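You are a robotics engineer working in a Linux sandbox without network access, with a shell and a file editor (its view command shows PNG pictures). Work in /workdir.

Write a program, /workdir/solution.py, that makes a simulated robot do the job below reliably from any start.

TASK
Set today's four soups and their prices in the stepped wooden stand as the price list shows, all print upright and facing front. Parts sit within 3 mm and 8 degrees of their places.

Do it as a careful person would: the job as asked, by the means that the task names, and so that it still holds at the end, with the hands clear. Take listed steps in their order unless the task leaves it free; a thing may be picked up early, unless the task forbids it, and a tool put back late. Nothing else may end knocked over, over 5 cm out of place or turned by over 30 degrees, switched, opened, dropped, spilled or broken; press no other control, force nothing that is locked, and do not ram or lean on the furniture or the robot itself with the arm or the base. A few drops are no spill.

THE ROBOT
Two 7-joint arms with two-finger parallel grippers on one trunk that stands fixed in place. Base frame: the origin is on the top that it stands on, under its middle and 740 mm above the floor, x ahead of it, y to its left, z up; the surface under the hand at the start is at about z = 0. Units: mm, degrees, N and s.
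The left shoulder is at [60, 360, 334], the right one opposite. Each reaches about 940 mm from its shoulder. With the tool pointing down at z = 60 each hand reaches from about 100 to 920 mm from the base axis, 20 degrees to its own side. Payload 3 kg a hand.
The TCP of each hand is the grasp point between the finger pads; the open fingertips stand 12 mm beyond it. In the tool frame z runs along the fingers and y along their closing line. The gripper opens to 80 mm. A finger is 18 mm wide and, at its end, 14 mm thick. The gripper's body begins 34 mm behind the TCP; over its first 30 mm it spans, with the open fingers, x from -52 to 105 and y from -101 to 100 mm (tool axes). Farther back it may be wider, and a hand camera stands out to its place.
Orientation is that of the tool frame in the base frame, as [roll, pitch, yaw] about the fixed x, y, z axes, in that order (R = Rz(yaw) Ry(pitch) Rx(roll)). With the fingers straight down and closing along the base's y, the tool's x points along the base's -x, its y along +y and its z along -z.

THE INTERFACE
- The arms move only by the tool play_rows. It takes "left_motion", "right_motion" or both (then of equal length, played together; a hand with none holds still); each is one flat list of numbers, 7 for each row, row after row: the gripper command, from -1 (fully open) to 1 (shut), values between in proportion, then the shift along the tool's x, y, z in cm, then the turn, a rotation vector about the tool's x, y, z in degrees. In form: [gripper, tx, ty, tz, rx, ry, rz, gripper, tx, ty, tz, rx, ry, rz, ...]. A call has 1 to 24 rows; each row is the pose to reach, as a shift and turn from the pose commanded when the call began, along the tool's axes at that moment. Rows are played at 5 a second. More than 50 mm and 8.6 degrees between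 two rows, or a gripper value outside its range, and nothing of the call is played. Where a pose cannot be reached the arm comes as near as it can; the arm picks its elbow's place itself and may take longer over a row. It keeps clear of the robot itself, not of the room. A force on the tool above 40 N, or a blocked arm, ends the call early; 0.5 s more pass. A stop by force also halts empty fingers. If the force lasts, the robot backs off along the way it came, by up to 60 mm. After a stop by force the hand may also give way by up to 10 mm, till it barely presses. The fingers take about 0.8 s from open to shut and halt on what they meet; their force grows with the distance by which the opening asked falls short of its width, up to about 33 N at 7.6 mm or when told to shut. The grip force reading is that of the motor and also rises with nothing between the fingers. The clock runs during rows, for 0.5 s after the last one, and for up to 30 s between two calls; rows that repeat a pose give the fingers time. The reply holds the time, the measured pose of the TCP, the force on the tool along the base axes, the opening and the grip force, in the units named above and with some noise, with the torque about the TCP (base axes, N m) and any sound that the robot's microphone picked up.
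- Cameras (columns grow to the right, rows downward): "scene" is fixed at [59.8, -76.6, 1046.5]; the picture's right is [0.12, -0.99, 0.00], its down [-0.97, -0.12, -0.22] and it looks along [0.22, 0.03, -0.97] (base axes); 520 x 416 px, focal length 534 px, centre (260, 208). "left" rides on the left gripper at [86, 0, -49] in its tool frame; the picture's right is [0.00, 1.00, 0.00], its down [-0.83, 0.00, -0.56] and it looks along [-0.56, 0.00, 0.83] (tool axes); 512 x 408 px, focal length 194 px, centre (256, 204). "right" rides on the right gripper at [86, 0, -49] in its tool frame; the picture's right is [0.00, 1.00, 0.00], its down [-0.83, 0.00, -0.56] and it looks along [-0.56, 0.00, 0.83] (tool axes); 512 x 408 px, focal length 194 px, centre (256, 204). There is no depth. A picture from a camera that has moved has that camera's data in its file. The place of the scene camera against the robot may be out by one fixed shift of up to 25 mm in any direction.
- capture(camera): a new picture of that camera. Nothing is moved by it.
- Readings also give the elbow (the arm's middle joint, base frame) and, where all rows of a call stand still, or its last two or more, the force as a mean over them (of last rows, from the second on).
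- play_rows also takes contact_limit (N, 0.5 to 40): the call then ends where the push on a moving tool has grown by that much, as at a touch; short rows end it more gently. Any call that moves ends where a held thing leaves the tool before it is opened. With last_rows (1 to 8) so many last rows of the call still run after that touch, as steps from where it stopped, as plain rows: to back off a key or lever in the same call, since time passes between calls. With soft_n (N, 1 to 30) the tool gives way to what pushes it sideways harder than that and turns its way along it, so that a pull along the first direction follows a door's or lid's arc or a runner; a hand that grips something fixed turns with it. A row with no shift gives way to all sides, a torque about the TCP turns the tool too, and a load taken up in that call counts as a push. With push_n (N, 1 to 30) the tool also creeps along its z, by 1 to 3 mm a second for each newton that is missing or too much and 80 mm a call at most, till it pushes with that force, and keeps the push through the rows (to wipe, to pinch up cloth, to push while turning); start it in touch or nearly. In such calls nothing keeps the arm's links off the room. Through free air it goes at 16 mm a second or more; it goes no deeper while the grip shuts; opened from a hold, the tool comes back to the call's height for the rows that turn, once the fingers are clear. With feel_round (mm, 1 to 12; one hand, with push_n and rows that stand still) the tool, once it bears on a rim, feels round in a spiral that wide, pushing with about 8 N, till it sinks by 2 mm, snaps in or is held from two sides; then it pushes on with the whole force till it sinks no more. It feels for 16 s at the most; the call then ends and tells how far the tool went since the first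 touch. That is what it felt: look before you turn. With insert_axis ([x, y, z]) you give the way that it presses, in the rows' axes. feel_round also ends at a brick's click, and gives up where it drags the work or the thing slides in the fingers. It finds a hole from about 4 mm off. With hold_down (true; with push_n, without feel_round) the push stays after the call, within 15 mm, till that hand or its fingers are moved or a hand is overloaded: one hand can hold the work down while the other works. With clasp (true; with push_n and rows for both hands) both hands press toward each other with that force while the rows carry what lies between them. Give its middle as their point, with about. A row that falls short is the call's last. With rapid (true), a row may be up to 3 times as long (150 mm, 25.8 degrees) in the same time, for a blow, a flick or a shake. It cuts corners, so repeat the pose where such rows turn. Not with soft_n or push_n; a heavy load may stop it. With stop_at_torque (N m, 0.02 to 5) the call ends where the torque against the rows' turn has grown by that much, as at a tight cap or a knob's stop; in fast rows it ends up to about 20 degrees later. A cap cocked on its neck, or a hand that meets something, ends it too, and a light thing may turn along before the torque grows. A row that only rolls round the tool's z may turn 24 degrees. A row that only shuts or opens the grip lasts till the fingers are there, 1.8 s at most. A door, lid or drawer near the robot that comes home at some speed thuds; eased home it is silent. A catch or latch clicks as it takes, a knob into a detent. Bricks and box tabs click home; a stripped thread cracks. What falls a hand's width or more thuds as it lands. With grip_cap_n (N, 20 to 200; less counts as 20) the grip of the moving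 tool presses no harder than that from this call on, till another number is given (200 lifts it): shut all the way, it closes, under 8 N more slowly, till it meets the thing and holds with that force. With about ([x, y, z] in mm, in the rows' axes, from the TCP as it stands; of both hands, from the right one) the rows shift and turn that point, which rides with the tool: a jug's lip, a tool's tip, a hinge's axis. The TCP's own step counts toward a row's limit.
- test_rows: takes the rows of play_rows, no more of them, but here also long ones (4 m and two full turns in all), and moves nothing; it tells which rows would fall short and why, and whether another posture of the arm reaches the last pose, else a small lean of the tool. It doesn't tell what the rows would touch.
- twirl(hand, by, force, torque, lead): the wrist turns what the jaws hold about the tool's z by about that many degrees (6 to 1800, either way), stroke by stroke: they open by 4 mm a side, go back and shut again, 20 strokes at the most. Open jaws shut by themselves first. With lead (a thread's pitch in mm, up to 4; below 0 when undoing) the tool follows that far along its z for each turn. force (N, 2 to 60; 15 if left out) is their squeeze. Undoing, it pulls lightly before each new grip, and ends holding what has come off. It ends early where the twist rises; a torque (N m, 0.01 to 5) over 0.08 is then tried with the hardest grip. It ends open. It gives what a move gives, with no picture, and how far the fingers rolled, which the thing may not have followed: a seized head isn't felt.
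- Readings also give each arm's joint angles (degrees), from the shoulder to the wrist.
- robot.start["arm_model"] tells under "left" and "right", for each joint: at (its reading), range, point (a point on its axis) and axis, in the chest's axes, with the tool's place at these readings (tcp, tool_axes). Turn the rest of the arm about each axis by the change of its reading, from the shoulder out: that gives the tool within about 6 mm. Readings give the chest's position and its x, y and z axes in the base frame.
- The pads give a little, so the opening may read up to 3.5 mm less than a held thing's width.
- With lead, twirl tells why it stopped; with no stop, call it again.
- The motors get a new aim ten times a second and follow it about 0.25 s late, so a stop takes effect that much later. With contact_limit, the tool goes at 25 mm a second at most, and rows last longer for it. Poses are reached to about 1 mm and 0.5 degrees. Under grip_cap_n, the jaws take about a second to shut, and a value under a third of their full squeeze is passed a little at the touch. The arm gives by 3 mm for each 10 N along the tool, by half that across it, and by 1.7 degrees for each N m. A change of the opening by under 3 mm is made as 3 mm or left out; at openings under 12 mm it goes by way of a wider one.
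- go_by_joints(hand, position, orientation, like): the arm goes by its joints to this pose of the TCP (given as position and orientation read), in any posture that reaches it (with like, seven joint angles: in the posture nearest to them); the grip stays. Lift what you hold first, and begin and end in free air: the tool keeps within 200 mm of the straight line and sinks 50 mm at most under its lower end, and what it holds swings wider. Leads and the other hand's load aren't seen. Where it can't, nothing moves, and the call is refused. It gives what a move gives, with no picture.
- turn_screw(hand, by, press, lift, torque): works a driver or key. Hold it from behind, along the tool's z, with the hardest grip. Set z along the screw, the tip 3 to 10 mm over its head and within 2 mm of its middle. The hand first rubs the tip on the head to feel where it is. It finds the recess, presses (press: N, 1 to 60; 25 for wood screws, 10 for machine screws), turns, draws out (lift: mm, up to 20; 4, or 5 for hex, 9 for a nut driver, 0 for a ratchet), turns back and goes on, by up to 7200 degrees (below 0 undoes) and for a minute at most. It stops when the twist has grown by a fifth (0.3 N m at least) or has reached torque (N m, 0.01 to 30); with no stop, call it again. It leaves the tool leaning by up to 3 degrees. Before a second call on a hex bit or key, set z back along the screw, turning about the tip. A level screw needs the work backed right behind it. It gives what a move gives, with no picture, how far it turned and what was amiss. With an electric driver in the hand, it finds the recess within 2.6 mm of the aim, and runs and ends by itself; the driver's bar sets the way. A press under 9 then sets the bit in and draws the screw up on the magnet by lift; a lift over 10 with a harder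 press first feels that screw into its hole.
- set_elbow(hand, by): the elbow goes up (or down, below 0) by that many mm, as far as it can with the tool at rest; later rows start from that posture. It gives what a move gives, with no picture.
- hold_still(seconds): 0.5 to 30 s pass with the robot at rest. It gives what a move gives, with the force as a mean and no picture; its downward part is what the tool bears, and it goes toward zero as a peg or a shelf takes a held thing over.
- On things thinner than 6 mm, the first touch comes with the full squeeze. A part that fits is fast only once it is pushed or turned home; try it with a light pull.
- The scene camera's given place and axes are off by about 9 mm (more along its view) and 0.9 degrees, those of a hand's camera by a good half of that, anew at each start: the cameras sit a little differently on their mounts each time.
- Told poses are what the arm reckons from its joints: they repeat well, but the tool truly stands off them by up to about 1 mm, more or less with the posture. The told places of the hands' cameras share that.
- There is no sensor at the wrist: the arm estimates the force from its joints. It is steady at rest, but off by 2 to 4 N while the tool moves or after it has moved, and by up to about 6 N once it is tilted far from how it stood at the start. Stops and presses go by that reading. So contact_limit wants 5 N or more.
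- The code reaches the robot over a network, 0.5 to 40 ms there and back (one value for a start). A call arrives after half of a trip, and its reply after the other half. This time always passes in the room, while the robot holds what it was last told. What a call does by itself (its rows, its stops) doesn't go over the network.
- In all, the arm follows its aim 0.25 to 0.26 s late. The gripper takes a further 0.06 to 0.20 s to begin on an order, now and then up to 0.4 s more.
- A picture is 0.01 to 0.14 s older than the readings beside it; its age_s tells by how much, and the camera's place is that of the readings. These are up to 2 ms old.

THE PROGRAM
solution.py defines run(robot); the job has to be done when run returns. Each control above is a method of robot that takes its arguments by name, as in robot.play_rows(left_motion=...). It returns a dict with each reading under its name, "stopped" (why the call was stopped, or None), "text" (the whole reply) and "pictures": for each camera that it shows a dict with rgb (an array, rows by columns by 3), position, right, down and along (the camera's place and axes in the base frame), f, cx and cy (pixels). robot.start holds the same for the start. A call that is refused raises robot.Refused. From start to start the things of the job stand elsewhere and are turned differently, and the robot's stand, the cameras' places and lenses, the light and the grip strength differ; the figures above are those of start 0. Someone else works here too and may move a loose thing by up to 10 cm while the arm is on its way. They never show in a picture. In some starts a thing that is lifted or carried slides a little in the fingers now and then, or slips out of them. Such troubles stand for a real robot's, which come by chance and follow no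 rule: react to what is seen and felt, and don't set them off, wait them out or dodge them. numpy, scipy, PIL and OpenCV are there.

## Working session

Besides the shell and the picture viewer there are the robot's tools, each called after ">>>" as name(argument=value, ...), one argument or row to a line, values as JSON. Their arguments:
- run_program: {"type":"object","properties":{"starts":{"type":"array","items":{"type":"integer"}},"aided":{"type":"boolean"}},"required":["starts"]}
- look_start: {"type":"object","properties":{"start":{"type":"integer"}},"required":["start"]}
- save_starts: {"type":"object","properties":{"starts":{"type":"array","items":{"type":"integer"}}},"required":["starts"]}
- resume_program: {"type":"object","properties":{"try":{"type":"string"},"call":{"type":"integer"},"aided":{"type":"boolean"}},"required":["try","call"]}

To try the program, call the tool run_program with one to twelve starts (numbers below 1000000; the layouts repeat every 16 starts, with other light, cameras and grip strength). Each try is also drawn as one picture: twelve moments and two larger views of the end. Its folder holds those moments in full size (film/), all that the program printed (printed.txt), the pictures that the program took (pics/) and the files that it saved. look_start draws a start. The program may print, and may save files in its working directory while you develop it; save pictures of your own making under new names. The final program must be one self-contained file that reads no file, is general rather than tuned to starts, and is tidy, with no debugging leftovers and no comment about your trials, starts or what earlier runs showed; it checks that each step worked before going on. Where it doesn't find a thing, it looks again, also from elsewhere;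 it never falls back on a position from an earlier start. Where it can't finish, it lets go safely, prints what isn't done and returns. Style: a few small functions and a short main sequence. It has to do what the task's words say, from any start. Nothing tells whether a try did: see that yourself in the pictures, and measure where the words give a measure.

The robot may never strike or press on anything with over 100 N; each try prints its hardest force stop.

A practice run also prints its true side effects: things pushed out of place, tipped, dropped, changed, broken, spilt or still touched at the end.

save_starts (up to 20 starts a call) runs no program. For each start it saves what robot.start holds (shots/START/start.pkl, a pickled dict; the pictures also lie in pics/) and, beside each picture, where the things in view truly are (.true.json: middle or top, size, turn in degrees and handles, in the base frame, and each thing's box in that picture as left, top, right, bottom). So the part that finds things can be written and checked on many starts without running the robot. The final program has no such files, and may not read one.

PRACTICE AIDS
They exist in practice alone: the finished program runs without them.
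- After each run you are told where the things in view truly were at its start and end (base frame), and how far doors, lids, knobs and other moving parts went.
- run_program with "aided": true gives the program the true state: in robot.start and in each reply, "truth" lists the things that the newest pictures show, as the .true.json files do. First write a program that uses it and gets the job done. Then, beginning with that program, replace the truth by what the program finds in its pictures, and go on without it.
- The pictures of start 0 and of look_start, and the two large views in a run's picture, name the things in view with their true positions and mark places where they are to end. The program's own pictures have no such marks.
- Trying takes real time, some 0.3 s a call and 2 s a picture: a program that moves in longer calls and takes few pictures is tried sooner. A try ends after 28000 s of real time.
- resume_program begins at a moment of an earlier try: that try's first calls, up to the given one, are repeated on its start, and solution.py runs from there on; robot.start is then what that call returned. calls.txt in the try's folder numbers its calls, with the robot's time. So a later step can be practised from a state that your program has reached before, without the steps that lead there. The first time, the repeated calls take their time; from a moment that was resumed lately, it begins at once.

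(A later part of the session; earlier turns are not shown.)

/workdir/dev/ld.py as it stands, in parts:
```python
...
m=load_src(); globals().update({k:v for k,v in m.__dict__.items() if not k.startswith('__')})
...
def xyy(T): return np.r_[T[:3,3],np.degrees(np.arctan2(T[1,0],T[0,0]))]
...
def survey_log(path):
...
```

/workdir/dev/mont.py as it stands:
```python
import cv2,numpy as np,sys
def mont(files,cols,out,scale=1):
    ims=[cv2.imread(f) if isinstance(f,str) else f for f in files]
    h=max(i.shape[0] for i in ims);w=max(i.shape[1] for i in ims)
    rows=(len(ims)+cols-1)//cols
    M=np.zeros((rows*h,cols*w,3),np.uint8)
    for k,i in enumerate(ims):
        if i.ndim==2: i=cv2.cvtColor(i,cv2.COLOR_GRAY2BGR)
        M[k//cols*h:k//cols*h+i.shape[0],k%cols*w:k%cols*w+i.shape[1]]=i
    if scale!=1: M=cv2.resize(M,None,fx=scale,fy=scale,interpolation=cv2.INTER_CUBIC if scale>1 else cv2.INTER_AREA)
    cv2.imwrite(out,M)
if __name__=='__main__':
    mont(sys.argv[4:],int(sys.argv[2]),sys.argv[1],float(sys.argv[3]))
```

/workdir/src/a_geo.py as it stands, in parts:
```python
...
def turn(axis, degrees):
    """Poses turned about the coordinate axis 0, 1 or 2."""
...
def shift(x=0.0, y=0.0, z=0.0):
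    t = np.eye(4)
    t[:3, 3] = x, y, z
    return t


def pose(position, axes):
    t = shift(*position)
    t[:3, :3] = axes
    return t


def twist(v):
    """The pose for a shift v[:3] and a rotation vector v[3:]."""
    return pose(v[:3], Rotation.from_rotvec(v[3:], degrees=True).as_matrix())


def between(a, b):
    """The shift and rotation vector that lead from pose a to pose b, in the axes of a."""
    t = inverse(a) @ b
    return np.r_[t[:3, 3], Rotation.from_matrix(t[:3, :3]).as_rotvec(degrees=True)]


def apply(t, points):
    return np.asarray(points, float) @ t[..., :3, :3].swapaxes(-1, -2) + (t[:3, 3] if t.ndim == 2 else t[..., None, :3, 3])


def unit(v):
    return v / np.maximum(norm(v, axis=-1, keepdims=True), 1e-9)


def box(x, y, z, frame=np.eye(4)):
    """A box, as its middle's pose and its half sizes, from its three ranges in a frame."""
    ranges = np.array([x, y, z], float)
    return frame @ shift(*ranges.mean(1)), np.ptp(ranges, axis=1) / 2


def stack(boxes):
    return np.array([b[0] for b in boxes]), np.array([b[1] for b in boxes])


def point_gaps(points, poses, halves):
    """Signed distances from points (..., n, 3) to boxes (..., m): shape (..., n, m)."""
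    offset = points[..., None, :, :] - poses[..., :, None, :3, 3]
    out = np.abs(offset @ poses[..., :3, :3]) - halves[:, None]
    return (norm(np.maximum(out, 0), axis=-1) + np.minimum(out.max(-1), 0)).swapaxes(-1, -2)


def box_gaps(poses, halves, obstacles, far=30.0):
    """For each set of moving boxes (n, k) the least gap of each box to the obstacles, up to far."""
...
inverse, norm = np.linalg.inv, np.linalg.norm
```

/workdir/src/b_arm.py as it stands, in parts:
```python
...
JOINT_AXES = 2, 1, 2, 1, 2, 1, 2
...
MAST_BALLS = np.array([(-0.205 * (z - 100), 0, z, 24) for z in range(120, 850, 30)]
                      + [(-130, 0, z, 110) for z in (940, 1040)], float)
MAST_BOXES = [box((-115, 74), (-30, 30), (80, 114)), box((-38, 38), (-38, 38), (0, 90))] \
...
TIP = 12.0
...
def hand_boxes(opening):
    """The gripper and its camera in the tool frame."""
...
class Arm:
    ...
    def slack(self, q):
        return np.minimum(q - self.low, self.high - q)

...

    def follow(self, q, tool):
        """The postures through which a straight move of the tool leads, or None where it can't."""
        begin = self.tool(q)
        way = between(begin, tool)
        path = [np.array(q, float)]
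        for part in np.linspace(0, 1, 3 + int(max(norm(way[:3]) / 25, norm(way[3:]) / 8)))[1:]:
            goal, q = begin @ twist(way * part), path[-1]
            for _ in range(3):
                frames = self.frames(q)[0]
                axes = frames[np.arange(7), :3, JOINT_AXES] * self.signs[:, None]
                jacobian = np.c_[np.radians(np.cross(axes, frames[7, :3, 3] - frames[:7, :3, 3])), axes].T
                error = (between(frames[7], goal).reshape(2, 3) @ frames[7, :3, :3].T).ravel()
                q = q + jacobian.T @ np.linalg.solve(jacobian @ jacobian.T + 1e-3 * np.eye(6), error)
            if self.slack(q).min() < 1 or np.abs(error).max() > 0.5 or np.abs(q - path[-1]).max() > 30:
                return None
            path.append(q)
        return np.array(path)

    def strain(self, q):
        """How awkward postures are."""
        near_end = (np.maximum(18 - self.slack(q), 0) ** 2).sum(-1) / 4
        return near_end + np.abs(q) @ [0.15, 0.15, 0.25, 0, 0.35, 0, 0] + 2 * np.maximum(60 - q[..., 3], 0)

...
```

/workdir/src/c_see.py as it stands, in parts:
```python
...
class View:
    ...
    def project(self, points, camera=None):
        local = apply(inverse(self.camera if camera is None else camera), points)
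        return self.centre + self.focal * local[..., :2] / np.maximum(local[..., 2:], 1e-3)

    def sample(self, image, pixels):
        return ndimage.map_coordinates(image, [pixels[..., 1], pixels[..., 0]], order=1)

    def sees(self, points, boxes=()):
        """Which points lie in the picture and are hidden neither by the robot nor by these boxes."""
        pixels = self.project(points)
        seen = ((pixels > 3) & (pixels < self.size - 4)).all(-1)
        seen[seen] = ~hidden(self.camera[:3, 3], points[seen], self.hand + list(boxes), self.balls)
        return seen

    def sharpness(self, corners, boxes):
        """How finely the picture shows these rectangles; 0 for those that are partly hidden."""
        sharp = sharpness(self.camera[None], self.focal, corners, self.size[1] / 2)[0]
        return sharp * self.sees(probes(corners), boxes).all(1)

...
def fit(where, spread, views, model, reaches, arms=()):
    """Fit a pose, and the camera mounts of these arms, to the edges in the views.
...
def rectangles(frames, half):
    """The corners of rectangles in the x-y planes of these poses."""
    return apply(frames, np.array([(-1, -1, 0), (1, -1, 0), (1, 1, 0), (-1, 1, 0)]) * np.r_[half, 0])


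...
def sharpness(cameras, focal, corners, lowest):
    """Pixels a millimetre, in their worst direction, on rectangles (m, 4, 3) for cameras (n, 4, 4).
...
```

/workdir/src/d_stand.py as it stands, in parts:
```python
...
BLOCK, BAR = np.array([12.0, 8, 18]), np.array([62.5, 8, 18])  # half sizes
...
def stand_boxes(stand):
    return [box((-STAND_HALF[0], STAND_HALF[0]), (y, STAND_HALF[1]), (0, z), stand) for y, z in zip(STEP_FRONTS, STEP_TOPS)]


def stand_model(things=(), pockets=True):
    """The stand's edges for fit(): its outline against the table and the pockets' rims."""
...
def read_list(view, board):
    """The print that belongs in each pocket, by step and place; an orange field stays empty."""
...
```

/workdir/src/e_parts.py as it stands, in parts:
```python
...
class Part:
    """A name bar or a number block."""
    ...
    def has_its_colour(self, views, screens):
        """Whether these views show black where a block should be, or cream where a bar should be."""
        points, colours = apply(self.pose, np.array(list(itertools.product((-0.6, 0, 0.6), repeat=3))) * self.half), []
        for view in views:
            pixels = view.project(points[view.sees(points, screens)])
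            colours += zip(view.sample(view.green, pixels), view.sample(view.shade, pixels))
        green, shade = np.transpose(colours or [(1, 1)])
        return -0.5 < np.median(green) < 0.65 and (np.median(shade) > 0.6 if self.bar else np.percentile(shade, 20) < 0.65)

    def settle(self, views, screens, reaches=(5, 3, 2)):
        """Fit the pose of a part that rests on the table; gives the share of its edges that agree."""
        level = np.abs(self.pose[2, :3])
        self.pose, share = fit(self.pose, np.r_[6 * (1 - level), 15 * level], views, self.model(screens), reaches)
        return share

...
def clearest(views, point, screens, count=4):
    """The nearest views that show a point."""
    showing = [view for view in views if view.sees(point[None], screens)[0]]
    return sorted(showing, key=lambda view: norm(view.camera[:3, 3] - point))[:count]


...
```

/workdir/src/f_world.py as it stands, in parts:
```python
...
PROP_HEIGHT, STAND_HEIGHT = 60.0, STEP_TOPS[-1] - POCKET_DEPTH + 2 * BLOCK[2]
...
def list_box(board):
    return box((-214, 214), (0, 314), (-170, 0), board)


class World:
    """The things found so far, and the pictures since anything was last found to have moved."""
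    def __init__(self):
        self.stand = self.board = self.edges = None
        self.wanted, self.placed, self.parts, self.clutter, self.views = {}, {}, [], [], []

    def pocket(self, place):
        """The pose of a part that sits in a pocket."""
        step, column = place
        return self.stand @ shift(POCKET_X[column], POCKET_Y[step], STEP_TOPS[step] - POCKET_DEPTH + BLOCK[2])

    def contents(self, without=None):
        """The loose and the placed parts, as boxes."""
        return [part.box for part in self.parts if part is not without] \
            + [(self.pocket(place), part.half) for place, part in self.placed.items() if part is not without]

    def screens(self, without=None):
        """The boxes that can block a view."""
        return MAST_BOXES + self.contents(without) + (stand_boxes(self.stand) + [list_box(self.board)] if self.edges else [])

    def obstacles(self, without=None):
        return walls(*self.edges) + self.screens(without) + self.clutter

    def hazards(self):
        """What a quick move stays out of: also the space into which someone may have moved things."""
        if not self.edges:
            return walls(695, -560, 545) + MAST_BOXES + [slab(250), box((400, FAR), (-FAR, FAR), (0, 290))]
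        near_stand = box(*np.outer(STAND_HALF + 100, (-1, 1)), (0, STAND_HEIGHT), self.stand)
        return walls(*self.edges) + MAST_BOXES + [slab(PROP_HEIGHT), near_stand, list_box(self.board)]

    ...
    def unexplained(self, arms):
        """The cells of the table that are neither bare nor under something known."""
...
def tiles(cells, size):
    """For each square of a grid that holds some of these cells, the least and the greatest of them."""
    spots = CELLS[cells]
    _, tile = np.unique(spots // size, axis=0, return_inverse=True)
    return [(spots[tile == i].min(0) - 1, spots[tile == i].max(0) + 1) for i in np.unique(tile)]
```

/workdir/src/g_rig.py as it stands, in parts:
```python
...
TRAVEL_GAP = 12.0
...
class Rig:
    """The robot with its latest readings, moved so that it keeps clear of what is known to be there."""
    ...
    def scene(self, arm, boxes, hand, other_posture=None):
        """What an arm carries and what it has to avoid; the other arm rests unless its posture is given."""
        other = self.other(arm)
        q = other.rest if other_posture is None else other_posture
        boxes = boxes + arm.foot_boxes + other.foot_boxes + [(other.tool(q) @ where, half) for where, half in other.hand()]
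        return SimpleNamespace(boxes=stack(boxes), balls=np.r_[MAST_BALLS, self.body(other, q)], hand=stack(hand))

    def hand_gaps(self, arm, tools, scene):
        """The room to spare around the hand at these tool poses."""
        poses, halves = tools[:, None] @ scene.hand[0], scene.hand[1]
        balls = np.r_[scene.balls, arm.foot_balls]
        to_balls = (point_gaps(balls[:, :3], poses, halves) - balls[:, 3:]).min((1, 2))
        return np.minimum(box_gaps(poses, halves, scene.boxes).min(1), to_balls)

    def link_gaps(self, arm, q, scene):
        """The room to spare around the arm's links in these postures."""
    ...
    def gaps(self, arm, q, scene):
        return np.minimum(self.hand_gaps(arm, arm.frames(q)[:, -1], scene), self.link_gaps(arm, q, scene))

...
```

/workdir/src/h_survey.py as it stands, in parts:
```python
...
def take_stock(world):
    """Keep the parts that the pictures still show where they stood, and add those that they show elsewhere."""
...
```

```bash
cd /workdir/dev && cat > t28.py <<'E'
from ld import *
for r in ('013_start57','013_start60'):
    d,rig,w=survey_log('/workdir/runs/'+r); S=[t for t in d['truth'] if 'stand' in t['name']]; print([(t['centre'],t['yaw']) for t in S],xyy(w.stand))
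    out=[]
    for i,v in enumerate(w.views):
        sh=[max(fit(shift(*t['centre'][:2])@turn(2,t['yaw']+90+f),[1,1,0,0,0,.5],[v],stand_model(pockets=False),[3,2])[1] for f in (90,-90,0,180)) for t in (S[0],S[-1])]
        out.append('%d:%s%s %.1f/%.1f'%(i,v.arm.name[0],d['shots'][i]['tool'][:3,3].round().astype(int),*sh))
    print(' | '.join(out[:26]))
E
python3 t28.py | cut -c1-1200
```

```text
[([363.0, 207.0, 44.0], 90.0), ([368.0, 172.0, 44.0], 91.0)] [362.82 206.82  -0.    89.95]
0:r[ 305 -137  452] 0.9/0.4 | 1:r[ 444 -124  346] 1.0/0.3 | 2:r[ 309 -247  350] 1.0/0.2 | 3:l[464 384 376] 0.8/0.4 | 4:l[254 394 294] 1.0/0.0 | 5:l[447 195 370] 0.0/0.2 | 6:r[406 264 405] 0.9/0.2 | 7:r[437  22 320] 0.9/0.2 | 8:r[407 164 512] 0.9/0.2 | 9:r[292 282 365] 0.9/0.1 | 10:l[388 295 321] 0.9/0.3 | 11:l[441 220 282] 0.9/0.2 | 12:l[404 355 395] 0.8/0.2 | 13:l[357 231 391] 0.9/0.2 | 14:l[470 304 401] 0.0/0.0 | 15:r[ 554 -109  192] 0.9/0.2 | 16:r[ 209 -102  190] 0.0/0.0 | 17:l[ 301 -130  119] 0.8/0.7 | 18:r[ 379 -307  128] 0.7/0.5 | 19:l[ 277 -160  129] 0.9/0.4 | 20:r[340 352 188] 1.0/0.1 | 21:l[413 497  98] 0.0/0.0 | 22:l[350  37 162] 1.0/0.2 | 23:l[136 -65 119] 0.7/0.2 | 24:l[290 236 143] 0.5/0.9 | 25:l[484   4 173] 0.7/0.8
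[([341.0, 69.0, 44.0], -89.0), ([283.0, 32.0, 44.0], -92.0)] [341.51  67.69  -0.   -88.77]
0:r[ 373 -563  370] 0.9/0.2 | 1:r[ 535 -284  417] 1.0/0.1 | 2:r[ 384 -290  319] 0.9/0.0 | 3:l[464 383 376] 0.9/0.3 | 4:l[253  19 306] 0.9/0.0 | 5:l[446 195 370] 0.0/0.0 | 6:r[ 341 -148  291] 0.9/0.0 | 7:r[392  43 334] 0.9/0.0 | 8:r[311 115 351] 0.9/0.1 | 9:r[234 -45 369] 0.9/0.1 | 10:l[255 -83 393] 0.9/0.0 | 11:l[406  60 280] 0.9/0.0 | 12:l[305   1 371] 0.9/0.0 | 13:l[250  48 386] 0.9/0.1 | 14:r[504  27 316] 0.0/0.0 | 15:l[ 232 -504  204] 0.0/0.0 | 16:r[ 554 -477  186] 0.0/0.0 | 17:l[359 182 185] 0.7/0.1 | 18:r[ 388 -286  110] 0.8/0.1 | 19:l[ 423 -124  168] 0.8/0.0 | 20:r[373 292 160] 0.9/0.1 | 21:r[ 504 -464   98] 0.7/0.0 | 22:l[461  12 138] 0.0/0.9 | 23:r[478 -92 144] 0.0/0.9 | 24:r[252  90 148] 0.3/1.0 | 25:l[ 178 -272  109] 0.0/0.0
```

```bash
cd /workdir && cat > src/i_plan.py <<'E'


# ------------------------------------------------------------------ choosing how to move a part

GRIP_DEPTH, LEAST_GAP = 8.0, 2.5
CARRY_HEIGHT = STAND_HEIGHT + TRAVEL_GAP + 4  # of a part's underside
TILTS = 0, 12, -12, 24, -24, 35, -35, 48, 58


def grasps(part, where):
    """The ways to hold a part that rests in this pose, easiest first; in_hand is its pose in the tool frame."""
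    up, found = np.abs(where[2, :3]).argmax(), []
    for across, along in itertools.permutations({0, 1, 2} - {up}):
        side = unit(where[:3, across] * (1, 1, 0))
        level = pose(where[:3, 3], np.c_[np.cross(side, (0, 0, -1)), side, (0, 0, -1)])
        offsets = (0, 25, -25, 45, -45) if part.half[along] > 30 else (0,)
        for flip, tilt, offset in itertools.product((0, 180), TILTS, offsets if part.half[across] < 30 else ()):
            tips = np.abs(turn(1, tilt)[2, :3]) @ (9, 0, TIP) + LEAST_GAP + 0.2
            height = max(part.half[up] - GRIP_DEPTH, tips - part.half[up])
            tool = level @ turn(2, flip) @ shift(offset, 0, -height) @ turn(1, tilt)
            found.append(SimpleNamespace(in_hand=inverse(tool) @ where, width=2 * part.half[across],
                                         cost=2 * abs(tilt) + abs(offset) + 40 * (across != 1)))
    return sorted(found, key=lambda grasp: grasp.cost)


def ways_up(tool, underside):
    """Lines of tool poses that raise a part for carrying: straight up, or out from under something."""
    top = CARRY_HEIGHT - underside
    yield [tool, shift(z=top) @ tool]
    for x, y in 50 * turn(2, np.arange(0, 360, 45))[:, :2, 0]:
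        yield [shift(*step) @ tool for step in ((0, 0, 0), (0, 0, 14), (x, y, 30), (x, y, top))]


def approach(rig, arm, part, where, grasp, plays):
    """How an arm gets down to a part in this pose, with one of these plays between the fingers; None if it can't."""
    world, tool, load = rig.world, where @ inverse(grasp.in_hand), [(grasp.in_hand, part.half)]
    if any(arm is other and norm(between(tool, failed)) < 8 for other, failed in world.failures):
        return None
    for play in plays:
        hand = hand_boxes(grasp.width + play)
        empty = rig.scene(arm, world.obstacles(part), hand)
        gap = rig.hand_gaps(arm, tool[None], empty)[0]
        if gap > LEAST_GAP:
            break
    postures, costs = rig.postures(arm, tool, empty, 8) if gap > LEAST_GAP else ((), ())
    loaded, high = rig.scene(arm, world.obstacles(part), hand + load), rig.scene(arm, world.hazards(), hand + load)
    for way in ways_up(tool, where[2, 3] - np.abs(where[2, :3]) @ part.half) if len(postures) else ():
        tools = np.concatenate([np.linspace(a, b, 8) for a, b in zip(way, way[1:])])
        tools = tools[tools[:, 2, 3] > tool[2, 3] + 13]
        if rig.hand_gaps(arm, tools, loaded).min() > LEAST_GAP and rig.hand_gaps(arm, tools[-1:], high)[0] > TRAVEL_GAP:
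            for q, cost in list(zip(postures, costs))[:9:4]:
                path = arm.follow(q, *way[1:])
                if path is not None and rig.link_gaps(arm, path, loaded).min() > 8 and rig.gaps(arm, path[-1:], high)[0] > TRAVEL_GAP:
                    cost += 6 * max(8 - gap, 0) + 4 * (plays[0] - play) + 20 * (len(way) - 2) + arm.strain(path[-1]) / 3
                    return SimpleNamespace(way=way, posture=path[-1], opening=grasp.width + play, cost=cost)


def plan_move(rig, part, begin, end):
    """The easiest way to carry a part from one pose to another in one grasp; None if there is none."""
    best = None
    for grasp, arm in itertools.product(grasps(part, begin), rig.arms):
        if best and grasp.cost + 60 > best.cost:
            break
        put = approach(rig, arm, part, end, grasp, (8,))
        pick = put and approach(rig, arm, part, begin, grasp, (16, 11, 7))
        if pick and not (best and best.cost < grasp.cost + pick.cost + put.cost):
            best = SimpleNamespace(arm=arm, grasp=grasp, pick=pick, put=put, end=end, cost=grasp.cost + pick.cost + put.cost)
    return best
E
python3 - <<'E'
def sub(p,a,b):
    s=open(p).read(); assert a in s,(p,a); open(p,'w').write(s.replace(a,b))
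s=open('src/b_arm.py').read()
old=s[s.index("    def follow(self"):s.index("    def strain(self")]
new='''    def follow(self, q, *tools):
        """The postures through which straight moves of the tool lead, or None where they can't."""
        path, goals = [np.array(q, float)], []
        for begin, end in zip((self.tool(q),) + tools, tools):
            way = between(begin, end)
            goals += [begin @ twist(way * part) for part in np.linspace(0, 1, 2 + int(max(norm(way[:3]) / 30, norm(way[3:]) / 8)))[1:]]
        for goal in goals:
            for _ in range(3):
                frames = self.frames(q)[0]
                axes = frames[np.arange(7), :3, JOINT_AXES] * self.signs[:, None]
                jacobian = np.c_[np.radians(np.cross(axes, frames[7, :3, 3] - frames[:7, :3, 3])), axes].T
                error = (between(frames[7], goal).reshape(2, 3) @ frames[7, :3, :3].T).ravel()
                q = q + jacobian.T @ np.linalg.solve(jacobian @ jacobian.T + 1e-3 * np.eye(6), error)
            if self.slack(q).min() < 1 or np.abs(error).max() > 0.5 or np.abs(q - path[-1]).max() > 30:
                return None
            path.append(q)
        return np.array(path)

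'''
sub('src/b_arm.py',old,new)
sub('src/f_world.py',"self.wanted, self.placed, self.parts, self.clutter, self.views = {}, {}, [], [], []","self.wanted, self.placed, self.parts, self.clutter, self.views, self.failures = {}, {}, [], [], [], []")
E
cat > dev/mkworlds.py <<'E'
from ld import *
W={}
for r in ['007_start32','007_start33','013_start50']+['008_start%d'%s for s in range(51,57)]+['013_start%d'%s for s in range(57,64)]:
    d,rig,w=survey_log('/workdir/runs/'+r); s=int(r.split('start')[1])%16
    li=[i for i in range(10,17) if i<len(w.views)]
    v=max((w.views[i] for i in li),key=lambda v:fit(w.board,[1,1,1,.1,.1,.1],[v],list_model,[2])[1]*v.sharpness(rectangles(w.board @ shift(y=135, z=5), (200, 105))[None],[])[0])
    w.wanted=read_list(v,w.board)
    if s in(9,12): w.views=w.views[:21]
    for p in w.parts: p.sharp[:]=0; p.print=None
    take_stock(w)
    w.clutter=[box(*np.transpose(t), (0, 60)) for t in tiles(w.unexplained(rig.arms), 50)]
    # label parts from truth where known
    T=list(d['truth']); 
    lab=[]
    for p in w.parts:
        t=min(T,key=lambda t:norm(p.pose[:2,3]-t['centre'][:2])); lab.append(t['name'] if norm(p.pose[:2,3]-t['centre'][:2])<8 else None)
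    W[s]=dict(stand=w.stand,board=w.board,edges=w.edges,clutter=w.clutter,wanted=w.wanted,parts=[(p.bar,p.pose,p.sharp,p.print,l) for p,l in zip(w.parts,lab)])
    print(s,xyy(w.stand),xyy(w.board),len(w.parts),len(w.clutter),len(w.wanted),np.sort([p.sharp[0] for p in w.parts])[:6],flush=True)
    start={k:v for k,v in d['start'].items()}
    pickle.dump((start,W),open('/workdir/dev/worlds.pkl','wb'))
E
cd dev && timeout 570 python3 mkworlds.py | cut -c1-200
```

```text
0 [ 237.77   -6.87    0.   -177.2 ] [534.12 -64.92  -3.78 -90.02] 22 37 18 [0.   0.65 0.72 0.75 0.75 0.8 ]
1 [374.61 -98.9    0.   -76.8 ] [521.85 -27.27  -2.16 -90.4 ] 21 43 18 [0.   0.61 0.62 0.65 0.71 0.88]
2 [357.78 -41.99  -0.   -90.92] [495.33 -50.06  -2.9  -85.26] 21 37 18 [0.47 0.62 0.68 0.69 0.71 0.75]
3 [358.29 139.56   0.   -94.91] [534.52 135.09  -1.21 -89.96] 21 36 18 [0.   0.56 0.77 0.81 0.92 0.93]
4 [317.87 -63.55  -0.    85.83] [534.04 -63.84  -2.27 -90.06] 21 37 18 [0.64 0.66 0.78 0.8  0.86 0.89]
5 [279.01 -43.39  -0.    -2.08] [534.89 -64.5   -1.84 -89.93] 21 41 18 [0.61 0.7  0.71 0.84 0.86 0.89]
6 [337.15 200.71   0.   -90.41] [474.5  212.08  -1.72 -92.12] 21 35 18 [0.   0.54 0.68 0.85 0.86 0.91]
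7 [331.21 108.76  -0.    88.81] [523.31 126.18  -1.43 -90.92] 20 37 18 [0.55 0.68 0.71 0.78 0.82 0.87]
8 [366.22  29.48  -0.   -93.04] [521.25 -19.37  -1.77 -89.88] 21 38 18 [0.   0.51 0.54 0.58 0.67 0.7 ]
9 [362.82 206.82  -0.    89.95] [535.02 183.3   -1.75 -90.03] 21 35 18 [0. 0. 0. 0. 0. 0.]
10 [386.53  24.64  -0.    93.6 ] [531.51  59.08  -1.47 -89.04] 21 37 18 [0. 0. 0. 0. 0. 0.]
11 [307.88   2.94   0.     5.01] [534.15 -65.6   -0.59 -89.83] 21 35 18 [0. 0. 0. 0. 0. 0.]
12 [341.51  67.69  -0.   -88.77] [521.17   5.37  -1.18 -91.19] 22 36 18 [0. 0. 0. 0. 0. 0.]
13 [291.84 179.28  -0.    93.63] [485.37 184.82  -1.83 -89.95] 21 35 18 [0.61 0.62 0.68 0.76 0.82 0.82]
14 [314.41 -63.16   0.   -88.47] [535.29 -65.37  -1.64 -89.86] 21 37 18 [0.   0.69 0.75 0.79 0.9  0.9 ]
15 [345.04 140.32  -0.   -89.91] [534.64 133.72  -3.95 -89.9 ] 21 37 18 [0.   0.   0.47 0.68 0.69 0.89]
```

```bash
cd /workdir/dev && cat >> ld.py <<'E'
def worlds():
    start,W=pickle.load(open('/workdir/dev/worlds.pkl','rb'))
    class R: pass
    R.start=start; rig=Rig(R,World()); 
    def get(s):
        d=W[s]; w=World(); rig.world=w
        w.stand,w.board,w.edges,w.clutter,w.wanted=[d[k] for k in('stand','board','edges','clutter','wanted')]
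        for bar,P,sh,pr,l in d['parts']:
            p=Part(BAR if bar else BLOCK,P); p.sharp,p.print,p.name=sh.copy(),pr,l; w.parts.append(p)
        return w
    return rig,get
E
python3 - <<'E' | cut -c1-200
from ld import *
rig,get=worlds()
for s in range(16):
    w=get(s)
    for p in w.parts:
        near=min(norm(p.pose[:2,3]-o.pose[:2,3]) for o in w.parts if o is not p)
        if abs(p.pose[2,2])<.9 or p.pose[2,2]<0 or near<30 or p.pose[0,3]>590: print(s,p.bar,xyy(p.pose),p.pose[2,:3].round(),p.sharp,round(near),p.name)
E
```

```text
0 True [672.24 387.59  18.   -82.11] [ 0.  0. -1.] [0.   0.   0.   0.57] 222 None
12 True [673.01 481.33  18.   -81.15] [ 0.  0. -1.] [0.   0.   0.   0.47] 178 None
```

```bash
cd /workdir/dev && cat > t29.py <<'E'
from ld import *
import itertools
rig0,get=worlds()
for r in ('007_start32','013_start60','008_start55'):
    s=int(r.split('start')[1])%16; d,rig,w=survey_log('/workdir/runs/'+r); w.parts=get(s).parts
    if s==12: w.views=w.views[:21]
    out=[]
    for p in w.parts:
        scr=w.screens(p); V=clearest(w.views,p.pose[:3,3],scr)
        pts=apply(p.pose, np.array(list(itertools.product((-0.6, 0, 0.6), repeat=3))) * p.half); C=[]
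        for v in V:
            px=v.project(pts[v.sees(pts,scr)]); C+=zip(v.sample(v.green,px),v.sample(v.shade,px))
        g,sh=np.transpose(C); q=m.copy.copy(p); share=q.settle(V,scr)
        if p.bar: print(xyy(p.pose).round(),np.percentile(g,[10,20,50,80,90]),np.percentile(sh,[20,50]),round(share,2))
        else: out.append(np.r_[np.percentile(g,[10,20,50,80,90]),np.percentile(sh,[20,50]),share])
    print('blocks',np.min(out,0),np.max(out,0))
E
python3 t29.py | cut -c1-200
```

```text
[461.  15.  18. -57.] [-0.24 -0.16 -0.12 -0.09 -0.06] [1.15 1.82] 0.63
[509. 237.  18. -30.] [-0.15 -0.12 -0.08  0.03  0.09] [0.93 1.79] 0.53
[294. 261.  18. -88.] [-0.16 -0.13 -0.06 -0.01  0.02] [1.41 1.9 ] 0.89
[335. 204.  18. -90.] [-0.19 -0.15 -0.06 -0.02  0.  ] [1.3 2.1] 0.86
[149. 208.  18.  81.] [-0.07 -0.04  0.07  0.15  0.18] [0.83 1.24] 0.79
[672. 388.  18. -82.] [-3.26 -0.21  0.06  0.54  0.69] [0.34 0.74] 0.51
blocks [-0.08 -0.05  0.06  0.26  0.35  0.17  0.24  0.5 ] [0.09 0.19 0.39 0.55 0.59 0.43 0.57 0.8 ]
[225. 354.  18. -12.] [-0.21 -0.19 -0.14 -0.08 -0.06] [1.22 1.61] 0.92
[138. 209.  18. 112.] [-0.2  -0.18 -0.1   0.07  0.14] [0.9  1.35] 0.96
[336. 305.  18. -90.] [-0.27 -0.23 -0.18 -0.15 -0.12] [1.49 2.36] 0.97
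[566. 340.  18. -77.] [-0.19 -0.17 -0.13 -0.08 -0.05] [1.5  1.81] 0.93
[481. 181.  18. -85.] [-0.44 -0.3  -0.22 -0.16 -0.14] [0.77 1.47] 0.93
[673. 481.  18. -81.] [-4.51 -4.05 -0.49  0.16  0.32] [0.36 0.83] 0.5
blocks [-0.25 -0.17  0.    0.28  0.44  0.2   0.27  0.78] [0.   0.05 0.25 0.53 0.68 0.34 0.53 0.95]
[465. 378.  18. -17.] [-0.14 -0.13 -0.07  0.02  0.09] [1.3  1.67] 0.85
[272. 418.  18. -97.] [-0.21 -0.14 -0.07 -0.02  0.02] [1.16 1.7 ] 0.87
[336. 405.  18. -90.] [-0.17 -0.13 -0.08 -0.03  0.01] [1.26 1.56] 0.92
[122. 170.  18. 166.] [-0.08 -0.06  0.06  0.16  0.19] [0.71 0.97] 0.87
[187. 304.  18.  81.] [-0.2  -0.17 -0.1  -0.01  0.07] [1.18 1.66] 0.76
blocks [0.   0.06 0.15 0.27 0.37 0.2  0.25 0.52] [0.15 0.27 0.39 0.52 0.62 0.38 0.52 0.82]
```

```bash
cd /workdir && python3 - <<'E'
def sub(p,a,b):
    s=open(p).read(); assert a in s,(p,a); open(p,'w').write(s.replace(a,b))
sub('src/e_parts.py','''        green, shade = np.transpose(colours or [(1, 1)])
        return -0.5 < np.median(green) < 0.65 and (np.median(shade) > 0.6 if self.bar else np.percentile(shade, 20) < 0.65)
''','''        (least_green, shade), (green, _) = np.percentile(colours or [(1, 1)], [15, 50], axis=0)
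        return least_green > -0.8 and green < 0.65 and (shade > 0.5 if self.bar else shade < 0.65)
''')
E
cd dev; cat > t30.py <<'E'
from ld import *
rig,get=worlds()
def tilt(mv): return int(round(np.degrees(np.arccos(min(1,abs(mv.grasp.in_hand[2,2]))))))
for s in map(int,sys.argv[1:]):
    w=get(s); w.parts=[p for p in w.parts if p.pose[0,3]<640]; rnd=np.random.default_rng(s); t0=time.time()
    need=[p for p in w.parts if not (abs(xyy(p.pose)[3]+90)<6 and min(norm(p.pose[:2,3]-x) for x in((291,-320),(346,-430)))<5) and not (p.bar and abs(p.pose[0,3]-335)<3)]
    rnd.shuffle(need); out=[]
    for place in sorted(w.wanted):
        c=[p for p in need if p.bar==(place[1]==0)]
        if not c: continue
        p=c[0]; need.remove(p); mv=plan_move(rig,p,p.pose,w.pocket(place))
        if mv: out.append('%s%d'%(mv.arm.name[0],mv.cost))
        else:
            pk=[a.name[0] for a in rig.arms if any(approach(rig,a,p,p.pose,g,(16,11,7)) for g in grasps(p,p.pose))]
            pt=[a.name[0] for a in rig.arms if any(approach(rig,a,p,w.pocket(place),g,(8,)) for g in grasps(p,w.pocket(place)))]
            out.append('[%d%d %s pick:%s put:%s]'%(*place,xyy(p.pose)[[0,1,3]].round().astype(int),''.join(pk),''.join(pt)))
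        w.parts.remove(p); w.placed[place]=p
    print(s,'%.0fs'%(time.time()-t0),' '.join(out),flush=True)
E
(python3 t30.py 0 1 2 3 4 5 6 7 > o1.txt &  python3 t30.py 8 9 10 11 12 13 14 15 > o2.txt; wait); cat o1.txt o2.txt | cut -c1-400
```

```text
0 20s r77 r47 l152 l158 r122 [11 [  88 -214 -109] pick: put:rl] l131 [13 [ 519 -344  124] pick: put:rl] [14 [ 493 -247 -114] pick:rl put:] [20 [461  15 -57] pick: put:rl] [22 [ 112 -454   63] pick:r put:rl] r70 l81 r49 l49 l63 l119 [34 [ 438 -127 -135] pick:rl put:rl]
1 14s l57 [02 [  60  -79 -126] pick:rl put:rl] l74 l131 r46 l53 r88 r56 [14 [ 93 -32 -81] pick: put:rl] r95 r96 l52 r26 r115 r54 l54 [33 [ 577 -301   39] pick: put:rl] [34 [148  82 117] pick:rl put:rl]
2 10s r57 l120 [03 [ 145 -462  163] pick:r put:rl] l87 l40 l48 l107 r134 l119 l109 r29 l49 [24 [ 521 -327  138] pick: put:rl] r58 r33 l54 l91 l313
3 16s l179 r82 l58 r47 r188 l84 r100 l97 l48 [20 [ 175  295 -108] pick:rl put:rl] l46 l45 [24 [105 -28 144] pick:rl put:rl] l22 [31 [503 156 -36] pick: put:rl] l48 l44 l43
4 22s l153 l50 l94 r280 l36 l173 r34 r70 r63 r134 r176 [23 [ 131 -458 -171] pick:r put:rl] r70 r146 r47 [32 [ 266 -269  179] pick:rl put:rl] l102 [34 [ 542 -310  -71] pick:r put:rl]
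5 14s r173 l162 r164 r29 l38 l57 r216 l51 [14 [ 165 -429  144] pick:r put:rl] r108 l90 r45 l54 r150 l50 l50 r59 r79
6 18s l348 r98 r54 l72 l168 r59 [12 [393   7 -28] pick: put:rl] r141 [14 [116 -26 150] pick:rl put:rl] r84 l59 l40 l44 r192 l157 r83 l39 l40
7 21s [00 [187 304  81] pick: put:rl] l82 r69 l84 r163 l46 [12 [ 514 -138   31] pick:rl put:rl] [13 [ 97 -17 122] pick: put:rl] l182 l72 l115 r119 r89 r130 r119 r123 l228 [34 [ 197 -299  113] pick:l put:rl]
8 11s l75 l46 l50 l151 r106 r62 r73 l56 l54 r311 l48 [23 [ 488 -231 -100] pick:rl put:rl] r41 l28 l43 l115 l51 [34 [ 463 -177 -103] pick:rl put:rl]
9 26s l82 l58 [03 [101  78 158] pick:rl put:rl] [04 [499 170 -40] pick: put:rl] [10 [ 210  204 -108] pick: put:rl] l65 r137 [13 [  73  -77 -160] pick:rl put:rl] [14 [359 -38  35] pick:rl put:rl] l169 r137 l237 r160 l199 r101 [32 [280  -5 146] pick:rl put:rl] r65 r98
10 14s [00 [470 335  98] pick:rl put:] l145 l43 r108 r116 l83 l47 l53 [14 [ 238    1 -136] pick: put:rl] r87 l46 l124 l110 r114 r33 l58 r92 [34 [ 514 -288   57] pick:rl put:rl]
11 13s [00 [107 233  20] pick: put:rl] l76 r131 l58 l37 r76 r42 l47 r35 r138 l153 l99 l85 r95 l49 r33 l224 r258
12 20s [00 [481 181 -85] pick: put:rl] r53 [03 [  69 -125   20] pick:rl put:rl] l52 [10 [566 340 -77] pick: put:rl] l48 [12 [ 138 -237  101] pick:rl put:rl] l90 l50 r106 l51 [23 [ 80 -26 -42] pick: put:rl] r100 r117 l100 [32 [479 -81  95] pick: put:rl] r56 [34 [ 478 -165   58] pick:rl put:rl]
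13 21s l232 l91 [03 [454 -14 -80] pick:rl put:rl] r96 l221 r81 [12 [ 438   52 -120] pick:rl put:rl] r63 r148 l103 r179 r204 r72 r164 r46 r208 [33 [ 207 -283   17] pick:rl put:r] [34 [ 143  260 -158] pick: put:r]
14 16s r100 l99 [03 [450  97 156] pick:rl put:rl] l63 r154 r121 [12 [ 130 -453 -107] pick:r put:rl] r129 l97 r71 [22 [ 460 -177   25] pick: put:rl] [23 [ 494 -310 -120] pick:rl put:rl] l92 l32 l168 [32 [ 155 -226  144] pick:rl put:rl] r76 [34 [ 478 -228 -123] pick:rl put:rl]
15 21s [00 [ 121  224 -136] pick:rl put:rl] r85 l84 l56 [10 [478 263 -93] pick: put:rl] r142 r71 [13 [506  17 -99] pick: put:rl] l44 [20 [ 224  382 -104] pick:l put:rl] r60 [23 [ 526 -164  -43] pick: put:rl] [24 [140  -8 -68] pick:rl put:rl] l81 l45 l42 r52 l46
```

```bash
cd /workdir/dev; grep -ho '"name": "\(stapler\|calculator\|masking tape\|[a-z ]*notes*\)[^}]*' ../shots/*/pics/*scene.true.json 2>/dev/null | head -0; python3 - <<'E' | cut -c1-200
import pickle,glob
seen={}
for f in glob.glob('/workdir/runs/01[3]*/log.pkl'):
    for t in pickle.load(open(f,'rb'))['truth']:
        if 'block' not in t['name'] and 'bar' not in t['name']: seen[t['name']]=t
for t in seen.values(): print(t['name'],t['centre'],t['size'],t['foot_top_z'])
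E
cat > t31.py <<'E'
from ld import *
rig,get=worlds()
for s in map(int,sys.argv[1:]):
    w=get(s); w.parts=[p for p in w.parts if p.pose[0,3]<640]
    w.clutter=[(shift(*c[0][:2,3],20),np.r_[c[1][:2],20]) for c in w.clutter if c[0][0,3]>540]
    for p in w.parts:
        G=grasps(p,p.pose)
        if any(approach(rig,a,p,p.pose,g,(16,11,7)) for g in G for a in rig.arms): continue
        groups=dict(list=[list_box(w.board)],stand=stand_boxes(w.stand),mast=MAST_BOXES,parts=w.contents(p),clutter=w.clutter,foot=sum([a.foot_boxes for a in rig.arms],[]))
        rows=[]
        for g in G:
            tool=p.pose@inverse(g.in_hand); H=stack(hand_boxes(g.width+7)); P=tool[None,None]@H[0]
            gp={k:box_gaps(P,H[1],stack(v)).min() for k,v in groups.items()}
            B=np.concatenate([MAST_BALLS]+[a.foot_balls for a in rig.arms]); gp['balls']=(point_gaps(B[:,:3],P,H[1])-B[:,3:]).min()
            ik=''.join(a.name[0] for a in rig.arms if len(rig.postures(a,tool,rig.scene(a,w.obstacles(p),hand_boxes(g.width+7)),8)[0]))
            rows.append((min(gp.values()),min(gp,key=gp.get),min(v for k,v in gp.items() if k!='parts'),ik,g))
        rows=[r for r in rows if r[3]]
        if not rows: print(s,'no ik',xyy(p.pose)); continue
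        b=max(rows,key=lambda r:r[0]); print(s,'bar' if p.bar else 'blk',xyy(p.pose)[[0,1,3]].round(),'best %.1f %s ik %s; w/o parts %.1f'%(b[0],b[1],b[3],max(r[2] for r in rows)),flush=True)
E
(python3 t31.py 0 1 2 3 4 5 6 7 > o1.txt &  python3 t31.py 8 9 10 11 12 13 14 15 > o2.txt; wait); cat o1.txt o2.txt | cut -c1-200
```

```text
price stand [346.0, 141.0, 44.0] [302.0, 200.0, 88.0] [0.0, 88.0]
0 bar [461.  15. -57.] best 2.2 stand ik rl; w/o parts 2.2
0 blk [  88. -214. -109.] best 1.8 stand ik rl; w/o parts 1.8
1 blk [ 93. -32. -81.] best -1.3 mast ik rl; w/o parts 12.3
3 blk [503. 156. -36.] best -20.0 stand ik rl; w/o parts -20.0
3 blk [105. -28. 144.] best 6.0 mast ik rl; w/o parts 19.1
4 blk [ 131. -458. -171.] best 3.4 parts ik r; w/o parts 17.7
6 blk [393.   7. -28.] best 1.6 parts ik rl; w/o parts 15.9
6 blk [ 439.  -24. -146.] best -4.3 stand ik rl; w/o parts -0.9
7 bar [187. 304.  81.] best -20.0 stand ik rl; w/o parts -20.0
7 blk [ 97. -17. 122.] best -3.1 stand ik rl; w/o parts -3.1
9 blk [155. 282.  90.] best -1.6 parts ik rl; w/o parts 6.1
9 bar [ 210.  204. -108.] best -20.0 stand ik rl; w/o parts -20.0
10 blk [ 238.    1. -136.] best -3.9 stand ik rl; w/o parts -3.9
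10 blk [ 95.  14. -38.] best -1.2 parts ik rl; w/o parts 5.7
11 bar [107. 233.  20.] best -15.6 balls ik rl; w/o parts -2.3
12 bar [481. 181. -85.] best 0.4 parts ik l; w/o parts 6.1
12 blk [479. -81.  95.] best 2.3 stand ik rl; w/o parts 2.3
12 blk [ 80. -26. -42.] best -5.1 parts ik rl; w/o parts -0.1
13 blk [ 143.  260. -158.] best -20.0 stand ik l; w/o parts -20.0
14 blk [ 460. -177.   25.] best -3.9 stand ik rl; w/o parts -3.9
15 blk [506.  17. -99.] best 1.7 list ik rl; w/o parts 1.7
15 bar [478. 263. -93.] best -8.7 list ik rl; w/o parts -8.7
```

```bash
cd /workdir; python3 - <<'E' | cut -c1-200
import json,glob
seen={}
for f in glob.glob('shots/*/**/*.true.json',recursive=True):
    d=json.load(open(f)); d=d if isinstance(d,list) else d.get('things',d)
    for t in d:
        if 'block' not in t['name'] and 'bar' not in t['name']: seen[t['name']]=t
for t in seen.values(): print({k:v for k,v in t.items() if k in('name','centre','size','foot_top_z')})
E
```

```text
{'name': 'price stand', 'centre': [376.0, -99.0, 44.0], 'size': [302.0, 200.0, 88.0], 'foot_top_z': [0.0, 88.0]}
```

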